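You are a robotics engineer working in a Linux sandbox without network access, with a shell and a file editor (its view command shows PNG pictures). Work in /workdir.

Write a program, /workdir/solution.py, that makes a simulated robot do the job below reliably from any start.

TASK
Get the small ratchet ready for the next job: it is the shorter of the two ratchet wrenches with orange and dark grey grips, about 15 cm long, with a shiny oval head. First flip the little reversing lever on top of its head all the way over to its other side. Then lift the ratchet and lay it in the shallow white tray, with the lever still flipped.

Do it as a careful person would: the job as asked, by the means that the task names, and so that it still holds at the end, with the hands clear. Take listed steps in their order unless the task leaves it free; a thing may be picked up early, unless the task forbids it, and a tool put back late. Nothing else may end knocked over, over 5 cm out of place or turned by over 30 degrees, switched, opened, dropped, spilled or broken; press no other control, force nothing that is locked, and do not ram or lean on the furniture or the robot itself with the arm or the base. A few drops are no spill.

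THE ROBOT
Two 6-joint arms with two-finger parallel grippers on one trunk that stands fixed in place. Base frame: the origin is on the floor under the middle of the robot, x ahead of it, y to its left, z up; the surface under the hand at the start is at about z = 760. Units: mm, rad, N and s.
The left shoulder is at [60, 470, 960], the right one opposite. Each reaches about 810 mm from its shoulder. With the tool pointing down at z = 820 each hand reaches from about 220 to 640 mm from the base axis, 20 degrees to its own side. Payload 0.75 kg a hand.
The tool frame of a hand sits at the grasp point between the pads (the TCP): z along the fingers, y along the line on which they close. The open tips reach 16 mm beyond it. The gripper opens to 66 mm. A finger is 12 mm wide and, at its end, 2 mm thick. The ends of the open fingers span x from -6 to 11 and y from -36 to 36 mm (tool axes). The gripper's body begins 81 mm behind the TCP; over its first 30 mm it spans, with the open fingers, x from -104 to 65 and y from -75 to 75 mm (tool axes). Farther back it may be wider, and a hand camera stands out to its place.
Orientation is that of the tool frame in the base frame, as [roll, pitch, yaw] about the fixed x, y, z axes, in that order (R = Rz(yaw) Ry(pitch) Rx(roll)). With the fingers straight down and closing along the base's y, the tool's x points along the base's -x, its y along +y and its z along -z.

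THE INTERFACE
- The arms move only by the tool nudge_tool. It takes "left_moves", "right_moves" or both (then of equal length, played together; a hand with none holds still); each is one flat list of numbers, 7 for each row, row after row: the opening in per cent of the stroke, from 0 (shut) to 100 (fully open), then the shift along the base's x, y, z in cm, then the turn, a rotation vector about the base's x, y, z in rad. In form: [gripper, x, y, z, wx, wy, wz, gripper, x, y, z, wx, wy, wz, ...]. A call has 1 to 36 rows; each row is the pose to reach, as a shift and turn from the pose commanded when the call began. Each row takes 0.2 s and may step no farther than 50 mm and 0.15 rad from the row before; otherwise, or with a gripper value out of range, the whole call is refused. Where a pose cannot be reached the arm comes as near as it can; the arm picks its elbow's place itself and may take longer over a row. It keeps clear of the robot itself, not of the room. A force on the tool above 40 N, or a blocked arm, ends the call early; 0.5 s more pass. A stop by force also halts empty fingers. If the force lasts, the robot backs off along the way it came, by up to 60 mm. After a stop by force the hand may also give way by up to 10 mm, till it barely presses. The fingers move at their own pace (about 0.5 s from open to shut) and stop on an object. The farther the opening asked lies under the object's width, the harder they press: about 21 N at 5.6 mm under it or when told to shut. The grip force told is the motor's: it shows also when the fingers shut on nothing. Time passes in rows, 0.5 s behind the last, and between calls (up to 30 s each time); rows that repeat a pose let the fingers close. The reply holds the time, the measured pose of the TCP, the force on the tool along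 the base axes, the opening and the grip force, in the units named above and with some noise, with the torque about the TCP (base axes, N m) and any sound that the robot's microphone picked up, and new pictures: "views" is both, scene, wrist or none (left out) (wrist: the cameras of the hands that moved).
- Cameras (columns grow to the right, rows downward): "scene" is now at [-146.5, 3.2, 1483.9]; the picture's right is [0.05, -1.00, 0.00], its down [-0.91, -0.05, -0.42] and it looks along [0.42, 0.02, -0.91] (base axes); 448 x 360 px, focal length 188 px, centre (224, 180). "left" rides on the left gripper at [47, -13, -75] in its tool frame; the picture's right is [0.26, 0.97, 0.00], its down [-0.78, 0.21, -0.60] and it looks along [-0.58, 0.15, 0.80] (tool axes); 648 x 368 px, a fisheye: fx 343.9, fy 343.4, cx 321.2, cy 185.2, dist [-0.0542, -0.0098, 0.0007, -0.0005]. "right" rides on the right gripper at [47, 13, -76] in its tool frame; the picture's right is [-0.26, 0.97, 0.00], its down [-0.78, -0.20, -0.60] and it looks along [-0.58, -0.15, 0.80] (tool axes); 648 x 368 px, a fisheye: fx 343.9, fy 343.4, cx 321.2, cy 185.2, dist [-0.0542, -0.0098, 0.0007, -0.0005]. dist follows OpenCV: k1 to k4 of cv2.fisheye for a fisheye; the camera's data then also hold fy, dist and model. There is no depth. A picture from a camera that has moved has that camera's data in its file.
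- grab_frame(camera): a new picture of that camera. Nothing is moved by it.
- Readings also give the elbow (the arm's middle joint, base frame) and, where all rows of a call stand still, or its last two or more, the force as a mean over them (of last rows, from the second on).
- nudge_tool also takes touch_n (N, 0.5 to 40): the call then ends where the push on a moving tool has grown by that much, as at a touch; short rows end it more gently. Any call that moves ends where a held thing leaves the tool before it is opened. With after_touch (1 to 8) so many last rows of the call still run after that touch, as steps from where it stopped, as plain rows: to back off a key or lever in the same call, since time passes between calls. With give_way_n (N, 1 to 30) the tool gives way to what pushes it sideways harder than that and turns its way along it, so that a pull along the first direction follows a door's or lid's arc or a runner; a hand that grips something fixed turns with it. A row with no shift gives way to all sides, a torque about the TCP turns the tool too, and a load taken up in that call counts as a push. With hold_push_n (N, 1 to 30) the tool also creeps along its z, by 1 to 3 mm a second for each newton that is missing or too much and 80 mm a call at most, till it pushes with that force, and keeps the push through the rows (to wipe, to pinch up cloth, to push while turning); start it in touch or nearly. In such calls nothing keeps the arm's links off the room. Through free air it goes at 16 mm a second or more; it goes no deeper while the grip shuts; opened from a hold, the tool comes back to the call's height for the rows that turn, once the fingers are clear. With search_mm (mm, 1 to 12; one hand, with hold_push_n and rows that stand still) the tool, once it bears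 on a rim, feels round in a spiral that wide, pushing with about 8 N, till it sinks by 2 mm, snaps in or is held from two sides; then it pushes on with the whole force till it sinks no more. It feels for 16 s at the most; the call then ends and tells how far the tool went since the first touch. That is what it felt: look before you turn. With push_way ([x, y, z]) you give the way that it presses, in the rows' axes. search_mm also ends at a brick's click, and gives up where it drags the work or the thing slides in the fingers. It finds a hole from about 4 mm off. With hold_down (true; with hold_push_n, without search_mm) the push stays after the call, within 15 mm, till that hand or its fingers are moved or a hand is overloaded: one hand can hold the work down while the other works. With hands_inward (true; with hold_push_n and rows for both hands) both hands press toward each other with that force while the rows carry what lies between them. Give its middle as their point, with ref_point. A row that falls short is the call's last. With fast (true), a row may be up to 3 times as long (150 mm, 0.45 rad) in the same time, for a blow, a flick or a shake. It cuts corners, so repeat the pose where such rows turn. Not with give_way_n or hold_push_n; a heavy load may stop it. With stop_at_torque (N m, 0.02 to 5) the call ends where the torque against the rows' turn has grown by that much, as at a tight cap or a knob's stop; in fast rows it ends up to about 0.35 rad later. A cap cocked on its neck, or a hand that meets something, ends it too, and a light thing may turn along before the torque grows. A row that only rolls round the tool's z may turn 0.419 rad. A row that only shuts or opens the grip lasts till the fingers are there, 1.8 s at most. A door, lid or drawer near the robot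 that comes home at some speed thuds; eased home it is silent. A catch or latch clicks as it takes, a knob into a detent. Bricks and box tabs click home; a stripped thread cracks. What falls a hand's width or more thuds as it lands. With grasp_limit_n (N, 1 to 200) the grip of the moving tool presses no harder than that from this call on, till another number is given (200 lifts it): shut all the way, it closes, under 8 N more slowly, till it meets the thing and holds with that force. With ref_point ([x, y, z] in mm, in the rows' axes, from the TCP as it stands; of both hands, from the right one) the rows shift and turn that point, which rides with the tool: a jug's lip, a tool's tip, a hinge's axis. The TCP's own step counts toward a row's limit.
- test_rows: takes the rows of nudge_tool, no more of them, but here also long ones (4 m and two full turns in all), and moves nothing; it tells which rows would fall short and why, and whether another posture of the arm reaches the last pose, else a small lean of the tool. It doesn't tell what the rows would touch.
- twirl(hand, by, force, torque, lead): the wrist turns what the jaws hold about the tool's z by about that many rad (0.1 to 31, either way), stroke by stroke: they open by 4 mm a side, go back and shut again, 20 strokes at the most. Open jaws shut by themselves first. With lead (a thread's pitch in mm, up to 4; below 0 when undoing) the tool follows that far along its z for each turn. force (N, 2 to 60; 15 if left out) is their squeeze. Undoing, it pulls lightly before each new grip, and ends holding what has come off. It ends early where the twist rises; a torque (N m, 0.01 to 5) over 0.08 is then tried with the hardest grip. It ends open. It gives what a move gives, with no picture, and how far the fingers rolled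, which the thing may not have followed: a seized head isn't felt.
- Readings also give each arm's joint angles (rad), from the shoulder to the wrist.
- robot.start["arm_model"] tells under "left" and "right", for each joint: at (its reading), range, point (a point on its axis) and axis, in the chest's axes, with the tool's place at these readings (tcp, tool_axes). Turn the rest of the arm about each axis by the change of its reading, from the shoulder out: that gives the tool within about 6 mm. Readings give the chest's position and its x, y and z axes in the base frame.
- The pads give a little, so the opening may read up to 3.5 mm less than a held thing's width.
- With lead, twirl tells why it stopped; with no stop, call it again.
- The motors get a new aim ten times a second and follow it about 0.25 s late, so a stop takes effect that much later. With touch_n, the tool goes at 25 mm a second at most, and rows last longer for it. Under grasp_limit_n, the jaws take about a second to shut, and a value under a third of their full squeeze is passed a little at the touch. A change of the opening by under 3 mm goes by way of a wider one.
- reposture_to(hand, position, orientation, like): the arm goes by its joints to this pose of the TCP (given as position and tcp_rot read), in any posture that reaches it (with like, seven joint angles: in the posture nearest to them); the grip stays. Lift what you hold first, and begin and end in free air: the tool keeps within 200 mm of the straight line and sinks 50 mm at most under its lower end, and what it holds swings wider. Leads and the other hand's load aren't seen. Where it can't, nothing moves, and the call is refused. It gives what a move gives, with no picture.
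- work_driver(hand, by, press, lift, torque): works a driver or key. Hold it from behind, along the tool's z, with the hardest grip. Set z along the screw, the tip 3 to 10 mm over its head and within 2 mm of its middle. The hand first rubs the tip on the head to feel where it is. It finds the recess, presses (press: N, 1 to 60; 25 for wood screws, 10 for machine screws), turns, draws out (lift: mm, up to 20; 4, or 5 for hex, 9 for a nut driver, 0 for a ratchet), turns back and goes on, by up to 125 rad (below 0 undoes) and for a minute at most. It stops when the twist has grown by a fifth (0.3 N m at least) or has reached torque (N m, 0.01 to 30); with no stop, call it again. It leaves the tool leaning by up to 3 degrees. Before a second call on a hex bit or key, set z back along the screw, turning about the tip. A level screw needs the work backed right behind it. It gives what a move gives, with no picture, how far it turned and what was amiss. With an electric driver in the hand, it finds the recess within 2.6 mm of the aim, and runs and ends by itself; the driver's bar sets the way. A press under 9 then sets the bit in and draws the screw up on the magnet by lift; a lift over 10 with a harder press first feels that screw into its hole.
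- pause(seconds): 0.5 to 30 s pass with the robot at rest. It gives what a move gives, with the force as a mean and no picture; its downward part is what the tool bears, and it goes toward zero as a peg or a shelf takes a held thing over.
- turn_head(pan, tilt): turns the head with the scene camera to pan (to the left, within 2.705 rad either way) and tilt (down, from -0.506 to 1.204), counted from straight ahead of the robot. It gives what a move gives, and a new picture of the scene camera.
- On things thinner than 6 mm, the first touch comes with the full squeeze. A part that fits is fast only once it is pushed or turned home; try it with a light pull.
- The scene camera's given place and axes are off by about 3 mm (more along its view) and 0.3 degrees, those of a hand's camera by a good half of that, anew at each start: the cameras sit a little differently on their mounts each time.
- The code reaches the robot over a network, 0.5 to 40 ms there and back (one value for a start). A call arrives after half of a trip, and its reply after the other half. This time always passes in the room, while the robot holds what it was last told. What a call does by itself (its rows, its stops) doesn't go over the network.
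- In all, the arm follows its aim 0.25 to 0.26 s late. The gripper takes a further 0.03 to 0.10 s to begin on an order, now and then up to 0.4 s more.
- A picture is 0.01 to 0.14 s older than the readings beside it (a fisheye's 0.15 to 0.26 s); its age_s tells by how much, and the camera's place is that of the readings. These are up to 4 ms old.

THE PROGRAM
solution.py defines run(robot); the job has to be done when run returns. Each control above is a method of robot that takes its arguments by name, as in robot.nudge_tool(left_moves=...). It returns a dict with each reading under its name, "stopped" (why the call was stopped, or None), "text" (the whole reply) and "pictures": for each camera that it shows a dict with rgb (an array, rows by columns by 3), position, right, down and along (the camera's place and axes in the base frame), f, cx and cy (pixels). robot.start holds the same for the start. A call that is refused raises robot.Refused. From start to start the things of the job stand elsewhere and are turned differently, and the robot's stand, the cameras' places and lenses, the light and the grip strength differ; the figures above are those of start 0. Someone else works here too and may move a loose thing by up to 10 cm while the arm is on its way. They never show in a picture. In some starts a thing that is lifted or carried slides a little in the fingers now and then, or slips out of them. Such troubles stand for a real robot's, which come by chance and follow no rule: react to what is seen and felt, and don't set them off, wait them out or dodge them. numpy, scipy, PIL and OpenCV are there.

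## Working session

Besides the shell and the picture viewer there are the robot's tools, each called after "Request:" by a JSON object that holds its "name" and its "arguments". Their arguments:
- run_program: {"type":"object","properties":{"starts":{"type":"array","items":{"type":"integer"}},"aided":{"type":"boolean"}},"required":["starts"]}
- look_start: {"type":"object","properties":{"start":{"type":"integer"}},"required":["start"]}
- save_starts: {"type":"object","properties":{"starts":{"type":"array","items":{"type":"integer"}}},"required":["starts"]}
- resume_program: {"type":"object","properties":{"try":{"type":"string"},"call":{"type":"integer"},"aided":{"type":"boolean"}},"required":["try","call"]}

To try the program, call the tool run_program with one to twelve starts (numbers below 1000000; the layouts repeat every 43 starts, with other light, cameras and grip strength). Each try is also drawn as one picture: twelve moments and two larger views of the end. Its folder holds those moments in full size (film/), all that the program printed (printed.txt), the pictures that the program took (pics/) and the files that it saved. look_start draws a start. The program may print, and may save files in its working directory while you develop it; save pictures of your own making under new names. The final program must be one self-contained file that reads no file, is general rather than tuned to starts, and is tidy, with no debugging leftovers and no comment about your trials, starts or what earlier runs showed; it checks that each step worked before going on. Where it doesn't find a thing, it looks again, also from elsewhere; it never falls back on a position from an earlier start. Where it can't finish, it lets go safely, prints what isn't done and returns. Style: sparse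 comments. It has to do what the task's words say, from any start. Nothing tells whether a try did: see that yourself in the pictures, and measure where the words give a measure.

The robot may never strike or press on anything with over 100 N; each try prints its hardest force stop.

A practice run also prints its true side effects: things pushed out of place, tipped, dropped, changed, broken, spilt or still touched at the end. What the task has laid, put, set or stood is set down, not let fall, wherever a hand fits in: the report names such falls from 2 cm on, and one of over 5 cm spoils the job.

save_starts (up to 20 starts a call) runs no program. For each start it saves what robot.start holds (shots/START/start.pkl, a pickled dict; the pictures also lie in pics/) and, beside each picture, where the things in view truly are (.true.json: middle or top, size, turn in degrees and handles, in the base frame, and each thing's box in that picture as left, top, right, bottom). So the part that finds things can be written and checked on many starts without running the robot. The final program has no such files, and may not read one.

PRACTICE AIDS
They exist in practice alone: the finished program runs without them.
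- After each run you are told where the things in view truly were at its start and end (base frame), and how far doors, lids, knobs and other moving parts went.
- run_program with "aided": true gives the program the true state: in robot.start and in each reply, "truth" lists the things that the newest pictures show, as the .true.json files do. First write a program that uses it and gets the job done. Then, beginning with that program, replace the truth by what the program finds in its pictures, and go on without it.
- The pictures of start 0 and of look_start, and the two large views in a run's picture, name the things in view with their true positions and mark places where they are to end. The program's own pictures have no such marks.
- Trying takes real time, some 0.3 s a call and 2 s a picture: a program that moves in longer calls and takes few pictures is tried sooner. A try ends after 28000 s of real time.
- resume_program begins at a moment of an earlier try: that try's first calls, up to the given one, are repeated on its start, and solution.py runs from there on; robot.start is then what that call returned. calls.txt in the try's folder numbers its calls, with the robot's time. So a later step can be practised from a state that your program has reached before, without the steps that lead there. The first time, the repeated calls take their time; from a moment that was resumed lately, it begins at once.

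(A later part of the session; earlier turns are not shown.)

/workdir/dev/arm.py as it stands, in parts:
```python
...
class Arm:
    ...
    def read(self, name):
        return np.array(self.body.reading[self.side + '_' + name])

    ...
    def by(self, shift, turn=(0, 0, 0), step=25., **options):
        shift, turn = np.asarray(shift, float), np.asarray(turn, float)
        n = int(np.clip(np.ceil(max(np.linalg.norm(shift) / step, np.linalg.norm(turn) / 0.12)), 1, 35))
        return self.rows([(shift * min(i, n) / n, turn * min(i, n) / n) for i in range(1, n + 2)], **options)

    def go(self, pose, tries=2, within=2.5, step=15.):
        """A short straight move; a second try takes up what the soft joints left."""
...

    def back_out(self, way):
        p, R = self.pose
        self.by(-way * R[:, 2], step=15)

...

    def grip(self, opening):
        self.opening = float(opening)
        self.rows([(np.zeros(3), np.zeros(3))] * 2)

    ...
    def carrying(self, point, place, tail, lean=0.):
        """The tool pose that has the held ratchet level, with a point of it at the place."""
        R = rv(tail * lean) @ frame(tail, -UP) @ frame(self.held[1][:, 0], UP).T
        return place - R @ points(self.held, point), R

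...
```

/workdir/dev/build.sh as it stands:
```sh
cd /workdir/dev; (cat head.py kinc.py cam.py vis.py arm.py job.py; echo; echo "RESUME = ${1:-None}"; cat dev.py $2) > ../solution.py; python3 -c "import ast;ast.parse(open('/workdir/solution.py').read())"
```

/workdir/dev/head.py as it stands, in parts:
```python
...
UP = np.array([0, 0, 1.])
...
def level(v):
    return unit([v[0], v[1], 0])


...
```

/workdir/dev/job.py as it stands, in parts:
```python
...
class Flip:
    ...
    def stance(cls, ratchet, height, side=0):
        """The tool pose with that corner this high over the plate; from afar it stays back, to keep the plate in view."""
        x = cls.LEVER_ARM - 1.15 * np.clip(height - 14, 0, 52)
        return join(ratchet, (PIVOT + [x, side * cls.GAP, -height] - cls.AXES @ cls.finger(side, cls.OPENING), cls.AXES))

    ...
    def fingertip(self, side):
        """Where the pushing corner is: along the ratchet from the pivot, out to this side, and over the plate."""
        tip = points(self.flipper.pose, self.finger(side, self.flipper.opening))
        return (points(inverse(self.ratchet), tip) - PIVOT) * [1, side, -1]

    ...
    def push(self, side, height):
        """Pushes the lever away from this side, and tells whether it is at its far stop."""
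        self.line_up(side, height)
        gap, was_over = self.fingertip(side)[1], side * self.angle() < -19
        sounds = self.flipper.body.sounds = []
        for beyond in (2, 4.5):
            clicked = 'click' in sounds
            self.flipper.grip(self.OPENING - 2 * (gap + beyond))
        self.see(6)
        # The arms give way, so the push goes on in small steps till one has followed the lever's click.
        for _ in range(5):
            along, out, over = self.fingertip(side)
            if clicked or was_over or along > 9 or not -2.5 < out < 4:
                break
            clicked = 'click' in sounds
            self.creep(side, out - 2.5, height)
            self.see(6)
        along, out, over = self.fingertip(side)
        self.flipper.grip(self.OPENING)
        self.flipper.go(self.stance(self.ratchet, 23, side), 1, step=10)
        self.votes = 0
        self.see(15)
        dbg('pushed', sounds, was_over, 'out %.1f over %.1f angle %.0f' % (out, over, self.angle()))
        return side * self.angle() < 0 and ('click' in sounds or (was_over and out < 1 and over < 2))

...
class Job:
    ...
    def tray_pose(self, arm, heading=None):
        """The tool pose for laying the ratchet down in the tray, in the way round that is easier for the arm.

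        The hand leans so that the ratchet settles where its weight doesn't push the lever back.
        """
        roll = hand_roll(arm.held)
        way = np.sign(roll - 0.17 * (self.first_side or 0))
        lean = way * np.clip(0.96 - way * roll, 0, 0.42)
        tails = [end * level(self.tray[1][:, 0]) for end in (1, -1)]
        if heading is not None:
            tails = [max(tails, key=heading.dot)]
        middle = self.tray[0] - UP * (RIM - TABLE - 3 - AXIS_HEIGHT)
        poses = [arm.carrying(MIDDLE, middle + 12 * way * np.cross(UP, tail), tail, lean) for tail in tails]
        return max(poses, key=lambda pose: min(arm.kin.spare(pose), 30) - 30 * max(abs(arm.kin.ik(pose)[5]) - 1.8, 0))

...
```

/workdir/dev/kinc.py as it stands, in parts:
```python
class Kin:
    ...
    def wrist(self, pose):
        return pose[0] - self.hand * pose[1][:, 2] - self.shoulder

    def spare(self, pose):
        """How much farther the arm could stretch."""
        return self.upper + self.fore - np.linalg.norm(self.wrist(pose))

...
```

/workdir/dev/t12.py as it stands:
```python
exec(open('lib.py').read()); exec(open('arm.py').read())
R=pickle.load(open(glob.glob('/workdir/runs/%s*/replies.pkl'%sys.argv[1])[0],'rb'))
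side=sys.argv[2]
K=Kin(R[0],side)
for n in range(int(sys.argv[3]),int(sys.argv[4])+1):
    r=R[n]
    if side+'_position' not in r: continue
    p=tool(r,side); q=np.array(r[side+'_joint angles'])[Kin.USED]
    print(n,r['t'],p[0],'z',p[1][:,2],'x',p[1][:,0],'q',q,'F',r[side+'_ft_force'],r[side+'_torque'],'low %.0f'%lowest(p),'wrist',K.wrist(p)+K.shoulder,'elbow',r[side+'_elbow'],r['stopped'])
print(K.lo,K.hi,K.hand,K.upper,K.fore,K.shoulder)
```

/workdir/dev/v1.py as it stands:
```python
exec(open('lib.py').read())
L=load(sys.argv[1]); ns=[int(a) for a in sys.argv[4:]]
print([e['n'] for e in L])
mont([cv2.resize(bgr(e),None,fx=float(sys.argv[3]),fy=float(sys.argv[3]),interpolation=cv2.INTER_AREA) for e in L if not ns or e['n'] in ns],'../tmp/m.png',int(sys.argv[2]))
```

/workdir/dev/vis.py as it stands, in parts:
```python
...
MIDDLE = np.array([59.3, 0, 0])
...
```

```bash
cd /workdir/dev; sed -i "s/lowest(p)/points(p,GRIPPER)[:,2].min()/; s/,r\['stopped'\])/,'spare %.0f'%K.spare(p),(r['stopped'] or '')[:20])/; s/'wrist',K.wrist(p)+K.shoulder,'elbow',r\[side+'_elbow'\],//; s/%s\*\/replies/%s\/replies/" t12.py; python3 t12.py 023_start49 right 21 27; python3 t12.py 023_start55 right 23 28;  python3 t12.py 023_start52 left 108 112; python3 t12.py 023_start52 right 106 112; grep -E '^\[(2[0-9])\]' ../runs/023_start49/dbg.txt ../runs/023_start55/dbg.txt | cut -c1-200; python3 v1.py 023_start54 3 0.8 57 69 72
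```

```text
21 26.3 [295.1  82.2 775.2] z [ 0.05  0.11 -0.99] x [-0.96 -0.28 -0.07] q [1.17 1.04 0.82 0.   1.16 0.88] F [-8.4, -18.7, -0.1] [0.31, -0.18, -0.01] low 759 spare 29 
22 27.8 [292.9  78.1 808.8] z [ 0.03  0.07 -1.  ] x [-0.96 -0.28 -0.05] q [1.17 1.01 0.76 0.   1.29 0.88] F [-1.8, -4.1, -11.0] [0.3, -0.15, 0.03] low 793 spare 24 
23 28.9 [295.7  83.9 835.3] z [ 0.05  0.11 -0.99] x [-0.96 -0.28 -0.07] q [1.17 0.97 0.75 0.   1.3  0.88] F [3.2, 7.4, -10.5] [0.14, -0.03, 0.01] low 819 spare 23 
25 30.7 [296.7  87.  890.5] z [ 0.04  0.11 -0.99] x [-0.96 -0.28 -0.07] q [1.17 0.97 0.57 0.   1.48 0.88] F [-1.0, -4.3, -10.7] [0.34, -0.07, -0.06] low 875 spare 10 
26 32.9 [312.5  58.1 906.5] z [-0.53  0.38 -0.76] x [-0.78 -0.58  0.25] q [0.9  0.95 0.71 0.7  1.53 0.3 ] F [-22.1, -27.0, -2.9] [0.17, -0.11, -0.18] low 886 spare 20 stopped in row 9 (ri
27 36.5 [ 407.7 -335.7  894.7] z [-0.03 -0.01 -1.  ] x [-1.   -0.01  0.03] q [0.37 0.2  1.89 0.   1.09 0.35] F [17.7, 7.0, -4.5] [-0.05, 0.37, -0.05] low 879 spare 204 
[-3.05 -1.82  0.03 -3.05 -1.83 -3.05] [3.05 1.22 3.11 3.05 2.2  3.05] 199.71395190034167 305.8613745480059 299.9495183991773 [  59.91 -470.01  959.8 ]
23 27.4 [344.7  13.6 809.2] z [-0.03 -0.05 -1.  ] x [ 0.   -1.    0.05] q [ 1.04  0.97  0.84 -0.    1.39 -0.54] F [-2.4, -2.6, -11.0] [0.37, -0.19, -0.05] low 793 spare 32 
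24 28.6 [348.3  20.5 835.3] z [-0.01 -0.01 -1.  ] x [ 0.   -1.    0.01] q [ 1.04  0.94  0.82  0.    1.4  -0.54] F [1.3, 2.8, -10.4] [0.01, -0.13, -0.04] low 819 spare 29 
26 30.3 [350.8  25.3 893.7] z [-0. -0. -1.] x [ 0. -1.  0.] q [ 1.04  0.93  0.64  0.    1.58 -0.54] F [1.1, 2.1, -8.4] [0.26, -0.28, -0.01] low 878 spare 15 
27 31.3 [348.1  25.6 896.9] z [-0.07  0.04 -1.  ] x [-0.01 -1.   -0.04] q [ 1.02  0.91  0.66  0.07  1.57 -0.55] F [-17.4, -27.1, -6.3] [0.36, -0.14, -0.01] low 881 spare 16 stopped in row 3 (ri
28 34.7 [ 405.9 -334.   899. ] z [-0.02 -0.03 -1.  ] x [-1.   -0.01  0.02] q [ 0.39  0.19  1.88 -0.03  1.1   0.39] F [16.4, 7.2, -2.6] [-0.08, 0.45, -0.03] low 883 spare 202 
[-3.05 -1.82  0.03 -3.05 -1.83 -3.05] [3.05 1.22 3.11 3.05 2.2  3.05] 199.71373891431887 305.8474456326227 299.9621642764805 [  60.  -470.   960.2]
108 133.3 [ 329.6  338.4 1014.4] z [-0.03  0.01 -1.  ] x [-1.   -0.01  0.03] q [ 0.45 -0.16  1.9   0.    1.43  0.46] F [1.3, -0.8, 0.2] [0.08, 0.1, 0.02] low 998 spare 208 
109 134.3 [ 329.6  338.4 1014.4] z [-0.03  0.01 -1.  ] x [-1.   -0.01  0.03] q [ 0.45 -0.16  1.9   0.    1.43  0.46] F [1.5, -0.4, 0.7] [0.09, 0.09, 0.01] low 998 spare 208 
110 135.4 [ 329.6  338.4 1014.4] z [-0.03  0.01 -1.  ] x [-1.   -0.01  0.03] q [ 0.45 -0.16  1.9   0.    1.43  0.46] F [1.1, -1.6, 0.2] [0.04, 0.1, 0.04] low 998 spare 208 
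111 139.4 [ 329.6  338.4 1014.4] z [-0.03  0.01 -1.  ] x [-1.   -0.01  0.03] q [ 0.45 -0.16  1.9   0.    1.43  0.46] F [2.4, -1.7, -0.4] [0.03, 0.09, 0.03] low 998 spare 208 
112 140.4 [ 329.6  338.5 1014.4] z [-0.03  0.01 -1.  ] x [-1.   -0.01  0.03] q [ 0.45 -0.16  1.9   0.    1.43  0.46] F [1.1, -0.9, 0.8] [0.06, 0.08, 0.03] low 998 spare 208 
[-3.05 -1.82  0.03 -3.05 -1.83 -3.05] [3.05 1.22 3.11 3.05 2.2  3.05] 199.81465452352134 305.78858709899555 300.04892935552493 [ 60.1 470.  960.1]
106 130.7 [ 458.1 -168.7  791.3] z [-0.41 -0.04 -0.91] x [ 0.25 -0.96 -0.07] q [ 0.57  1.01  0.88  0.19  1.63 -1.3 ] F [3.3, 1.9, 1.1] [0.17, -0.33, -0.04] low 777 spare 35 stopped in row 4 (ri
107 131.8 [ 457.1 -169.3  791.7] z [-0.42 -0.04 -0.91] x [ 0.25 -0.97 -0.07] q [ 0.57  1.01  0.88  0.19  1.64 -1.29] F [2.1, 1.5, -1.1] [0.29, -0.31, -0.04] low 777 spare 35 
108 133.3 [ 475.9 -166.1  837.7] z [-0.41 -0.04 -0.91] x [ 0.25 -0.96 -0.07] q [ 0.56  1.05  0.64  0.19  1.83 -1.27] F [-25.6, -15.9, 1.3] [0.23, -0.28, -0.08] low 823 spare 15 
109 134.3 [ 476.  -166.1  837.8] z [-0.41 -0.04 -0.91] x [ 0.25 -0.96 -0.07] q [ 0.56  1.05  0.64  0.19  1.83 -1.27] F [-25.1, -14.5, 0.0] [0.21, -0.26, -0.02] low 823 spare 15 
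110 135.4 [ 488.6 -164.2  869.5] z [-0.41 -0.04 -0.91] x [ 0.26 -0.96 -0.07] q [ 0.55  1.21  0.23  0.2   2.08 -1.23] F [-5.4, -2.5, 3.2] [0.08, -0.37, -0.05] low 855 spare 0 
111 139.4 [ 334.4 -336.4 1018.5] z [-0.01 -0.02 -1.  ] x [-1.   -0.    0.01] q [ 0.46 -0.15  1.88 -0.01  1.43  0.46] F [11.6, 6.8, 3.7] [0.06, 0.11, 0.04] low 1003 spare 203 
112 140.4 [ 334.3 -336.5 1018.4] z [-0.01 -0.02 -1.  ] x [-1.   -0.    0.01] q [ 0.46 -0.15  1.88 -0.01  1.43  0.46] F [11.4, 6.0, 2.7] [0.11, 0.1, 0.0] low 1002 spare 204 
[-3.05 -1.82  0.03 -3.05 -1.83 -3.05] [3.05 1.22 3.11 3.05 2.2  3.05] 199.72104628532168 305.87809663328284 299.9680983067124 [  60.1 -470.   960.1]
../runs/023_start49/dbg.txt:[20] touch True left 3.3 [ -4.5 -10.7   0.2]
../runs/023_start49/dbg.txt:[20] miss [ 0.5 -0.7 -0.1]
../runs/023_start49/dbg.txt:[21] width 10.3
../runs/023_start49/dbg.txt:[24] held 0.98 right shank in tool [1.9 0.5 8.8] X [57.2 -0.  -3.1] roll -28 at [294.1  84.8 826.4] true [277.0, 86.0, 831.0] lever None
../runs/023_start49/dbg.txt:[24] stage ease 0.52
../runs/023_start49/dbg.txt:[26]    STOP stopped in row 9 (right hand): the force on the tool passed its limit at 40 N (the readings are from after the stop); the commanded pose is now the measured on
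../runs/023_start49/dbg.txt:[26] Trouble: the right hand was stopped
../runs/023_start49/dbg.txt:[28] tray match 1.77
../runs/023_start49/dbg.txt:[28] tray [ 439.9 -184.4  782. ] yaw 45.9 true [[438.0, -192.0, 771.0]]
../runs/023_start49/dbg.txt:[28] stage ease 0.52
../runs/023_start55/dbg.txt:[21] touch True left 2.2 [-11.6 -21.2   0. ]
../runs/023_start55/dbg.txt:[21] miss [-0.7  0.5  0. ]
../runs/023_start55/dbg.txt:[22] width 10.4
../runs/023_start55/dbg.txt:[25] held 0.99 right shank in tool [-0.5 -0.1  8.1] X [57.3  0.4 -0.4] roll -34 at [348.4  20.9 827.1] true [346.0, 14.0, 828.0] lever None
../runs/023_start55/dbg.txt:[25] stage ease 0.52
../runs/023_start55/dbg.txt:[27]    STOP stopped in row 3 (right hand): the force on the tool passed its limit at 40 N (the readings are from after the stop); the commanded pose is now the measured on
../runs/023_start55/dbg.txt:[27] Trouble: the right hand was stopped
../runs/023_start55/dbg.txt:[29] tray match 1.77
../runs/023_start55/dbg.txt:[29] tray [ 332.  -176.1  782. ] yaw 40.5 true [[337.0, -182.0, 771.0]]
../runs/023_start55/dbg.txt:[29] stage ease 0.52
[4, 6, 8, 10, 11, 13, 15, 18, 25, 30, 33, 36, 39, 42, 47, 52, 57, 60, 64, 69, 72, 78, 82, 85, 87, 89, 91, 96, 101, 104, 107, 113, 115, 126, 128]
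```

View /workdir/tmp/m.png

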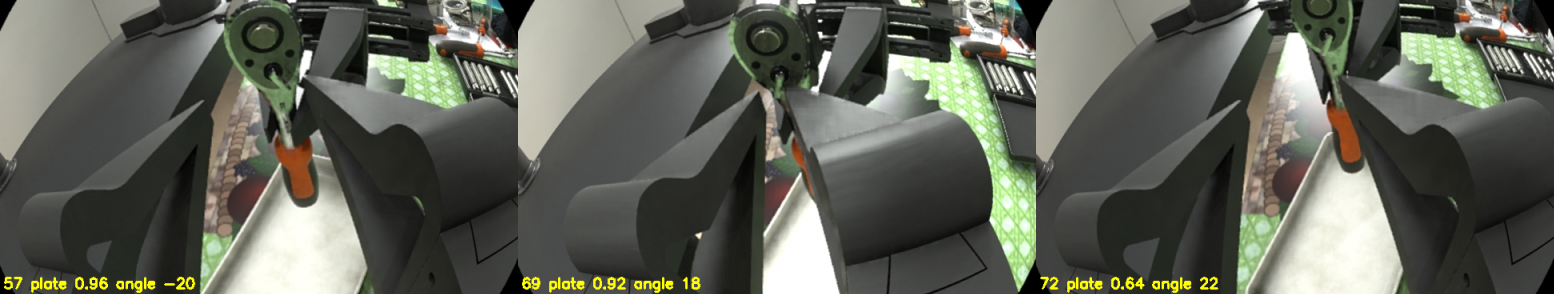

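```bash
cd /workdir/dev; python3 - <<'E'
s=open('arm.py').read()
i,j=s.index('    def back_out'),s.index('    def grip(')
s=s[:i]+'''    def drawn_in(self, p, R):
        """This pose, shifted toward the shoulder as far as it takes to keep the arm bent."""
        return p - level(self.kin.wrist((p, R))) * max(self.reserve - self.kin.spare((p, R)), 0), R

    def back_out(self, way):
        p, R = self.pose
        self.by(self.drawn_in(p - way * R[:, 2], R)[0] - p, step=15)

    def rise(self, height):
        p, R = self.pose
        if p[2] < height - 10:
            self.go(self.drawn_in(np.r_[p[:2], height], R), within=12)

'''+s[j:]
open('arm.py','w').write(s)
s=open('job.py').read()
s=s.replace("""        self.flipper.go(self.stance(self.ratchet, 23, side), 1, step=10)
        self.votes = 0""","""        self.flipper.go(self.stance(self.ratchet, 26, side), within=5, step=10)
        self.votes = 0""")
s=s.replace("""        poses = [arm.carrying(MIDDLE, middle + 12 * way * np.cross(UP, tail), tail, lean) for tail in tails]""",
"""        aside = way * np.interp(abs(roll + lean), [1, 1.6], [4, 18])
        poses = [arm.carrying(MIDDLE, middle + aside * np.cross(UP, tail), tail, lean) for tail in tails]""")
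s=s.replace("""            along, out, over = self.fingertip(side)
            if clicked""","""            along, out, _ = self.fingertip(side)
            if clicked""").replace("""        along, out, over = self.fingertip(side)
        self.flipper.grip(self.OPENING)""","""        _, out, over = self.fingertip(side)
        self.flipper.grip(self.OPENING)""")
open('job.py','w').write(s)
E
sh build.sh; for d in ../runs/023_*; do echo $(basename $d) $(grep -E ' mid ' $d/dbg.txt | head -1 | sed 's/.*true//') ' | ' $(grep -E ' held ' $d/dbg.txt | sed -E 's/.*in tool (\[[^]]*\]) X \[ ?[^ ]+ +[^ ]+ +([^] ]+) ?\].*/\1 \2;/'); done
```

```text
023_start48 [440.0, 123.0, 771.0] lever None  |  [ 2. -0.6 8.5] 4.5; [ 0.6 -0.2 7.5] 1.5; [ 0.3 -1.5 8.5] 1.5; [ 0.3 -0.7 7.9] 0.6;
023_start49 [277.0, 83.0, 771.0] lever None  |  [1.9 0.5 8.8] -3.1; [ 2. -0.5 11.6] -4.5; [ 1.6 -0.3 12.7] -5.8;
023_start50 [315.0, 61.0, 771.0] lever None  |  [ 3.7 -0.1 7.6] 2.6; [-0.3 -0.4 8. ] 2.6; [-0.1 -0.3 10. ] 0.4; [-0.1 -0.4 10.1] -0.9;
023_start51 [266.0, -28.0, 771.0] lever None  |  [-0.3 -0.6 6.3] 0.6; [-0.3 -1.2 8.2] -1.1; [-0.9 -0.4 7.4] -2.5;
023_start52 [307.0, 120.0, 771.0] lever None  |  [1.2 0.3 6.3] 2.8; [ 1.3 -0.3 10.4] -0.8; [ 1.2 -0.8 11.9] -2.2; [ 1.3 -0.3 12.7] -4.8;
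023_start53 [474.0, 171.0, 771.0] lever None  |  [ 2.1 -0.6 7. ] 2.7; [ 3.5 -0.7 7.7] -1.7; [ 3.4 -0.8 9.6] -3.2; [ 2.2 -0.9 8.9] -5.1;
023_start54 [450.0, 146.0, 771.0] lever None  |  [-1. 0.3 8.1] 1.8; [-0.7 0.4 9.5] 0.5; [-0.8 0.2 7.8] 2.7; [-0.9 0.2 7.8] 2.5;
023_start55 [346.0, 12.0, 771.0] lever None  |  [-0.5 -0.1 8.1] -0.4; [-0.3 -0.4 9.3] -1.8; [-0.4 -0.5 9.2] -3.9;
023_start56 [254.0, 95.0, 771.0] lever None  |  [0.5 0.6 8.1] 3.5; [ 3.1 -0.5 8.6] 1.8; [ 3.3 -0.9 10.2] 0.8; [ 3.3 -0.6 10.1] 0.5;
023_start57 [393.0, 33.0, 771.0] lever None  |  [ 0.7 -0.2 8.5] 2.7; [ 2.5 -0.8 6.7] -0.1; [ 3. -0.9 8.2] -2.; [-5.2 -1.1 8.8] -9.5;
023_start58 [408.0, 120.0, 771.0] lever -25.0  |  [-1.1 0.1 9. ] 4.8; [-1.1 0.1 9. ] 5.; [-1.1 -0.3 7.4] 7.2;
023_start59 [346.0, 118.0, 771.0] lever None  |  [-2.4 0.1 8.1] 2.4; [ 5.5 -0.6 6.6] 0.5; [ 5.4 -1.2 9.4] -1.7; [ 4.7 -0.7 8.6] -2.9;
```

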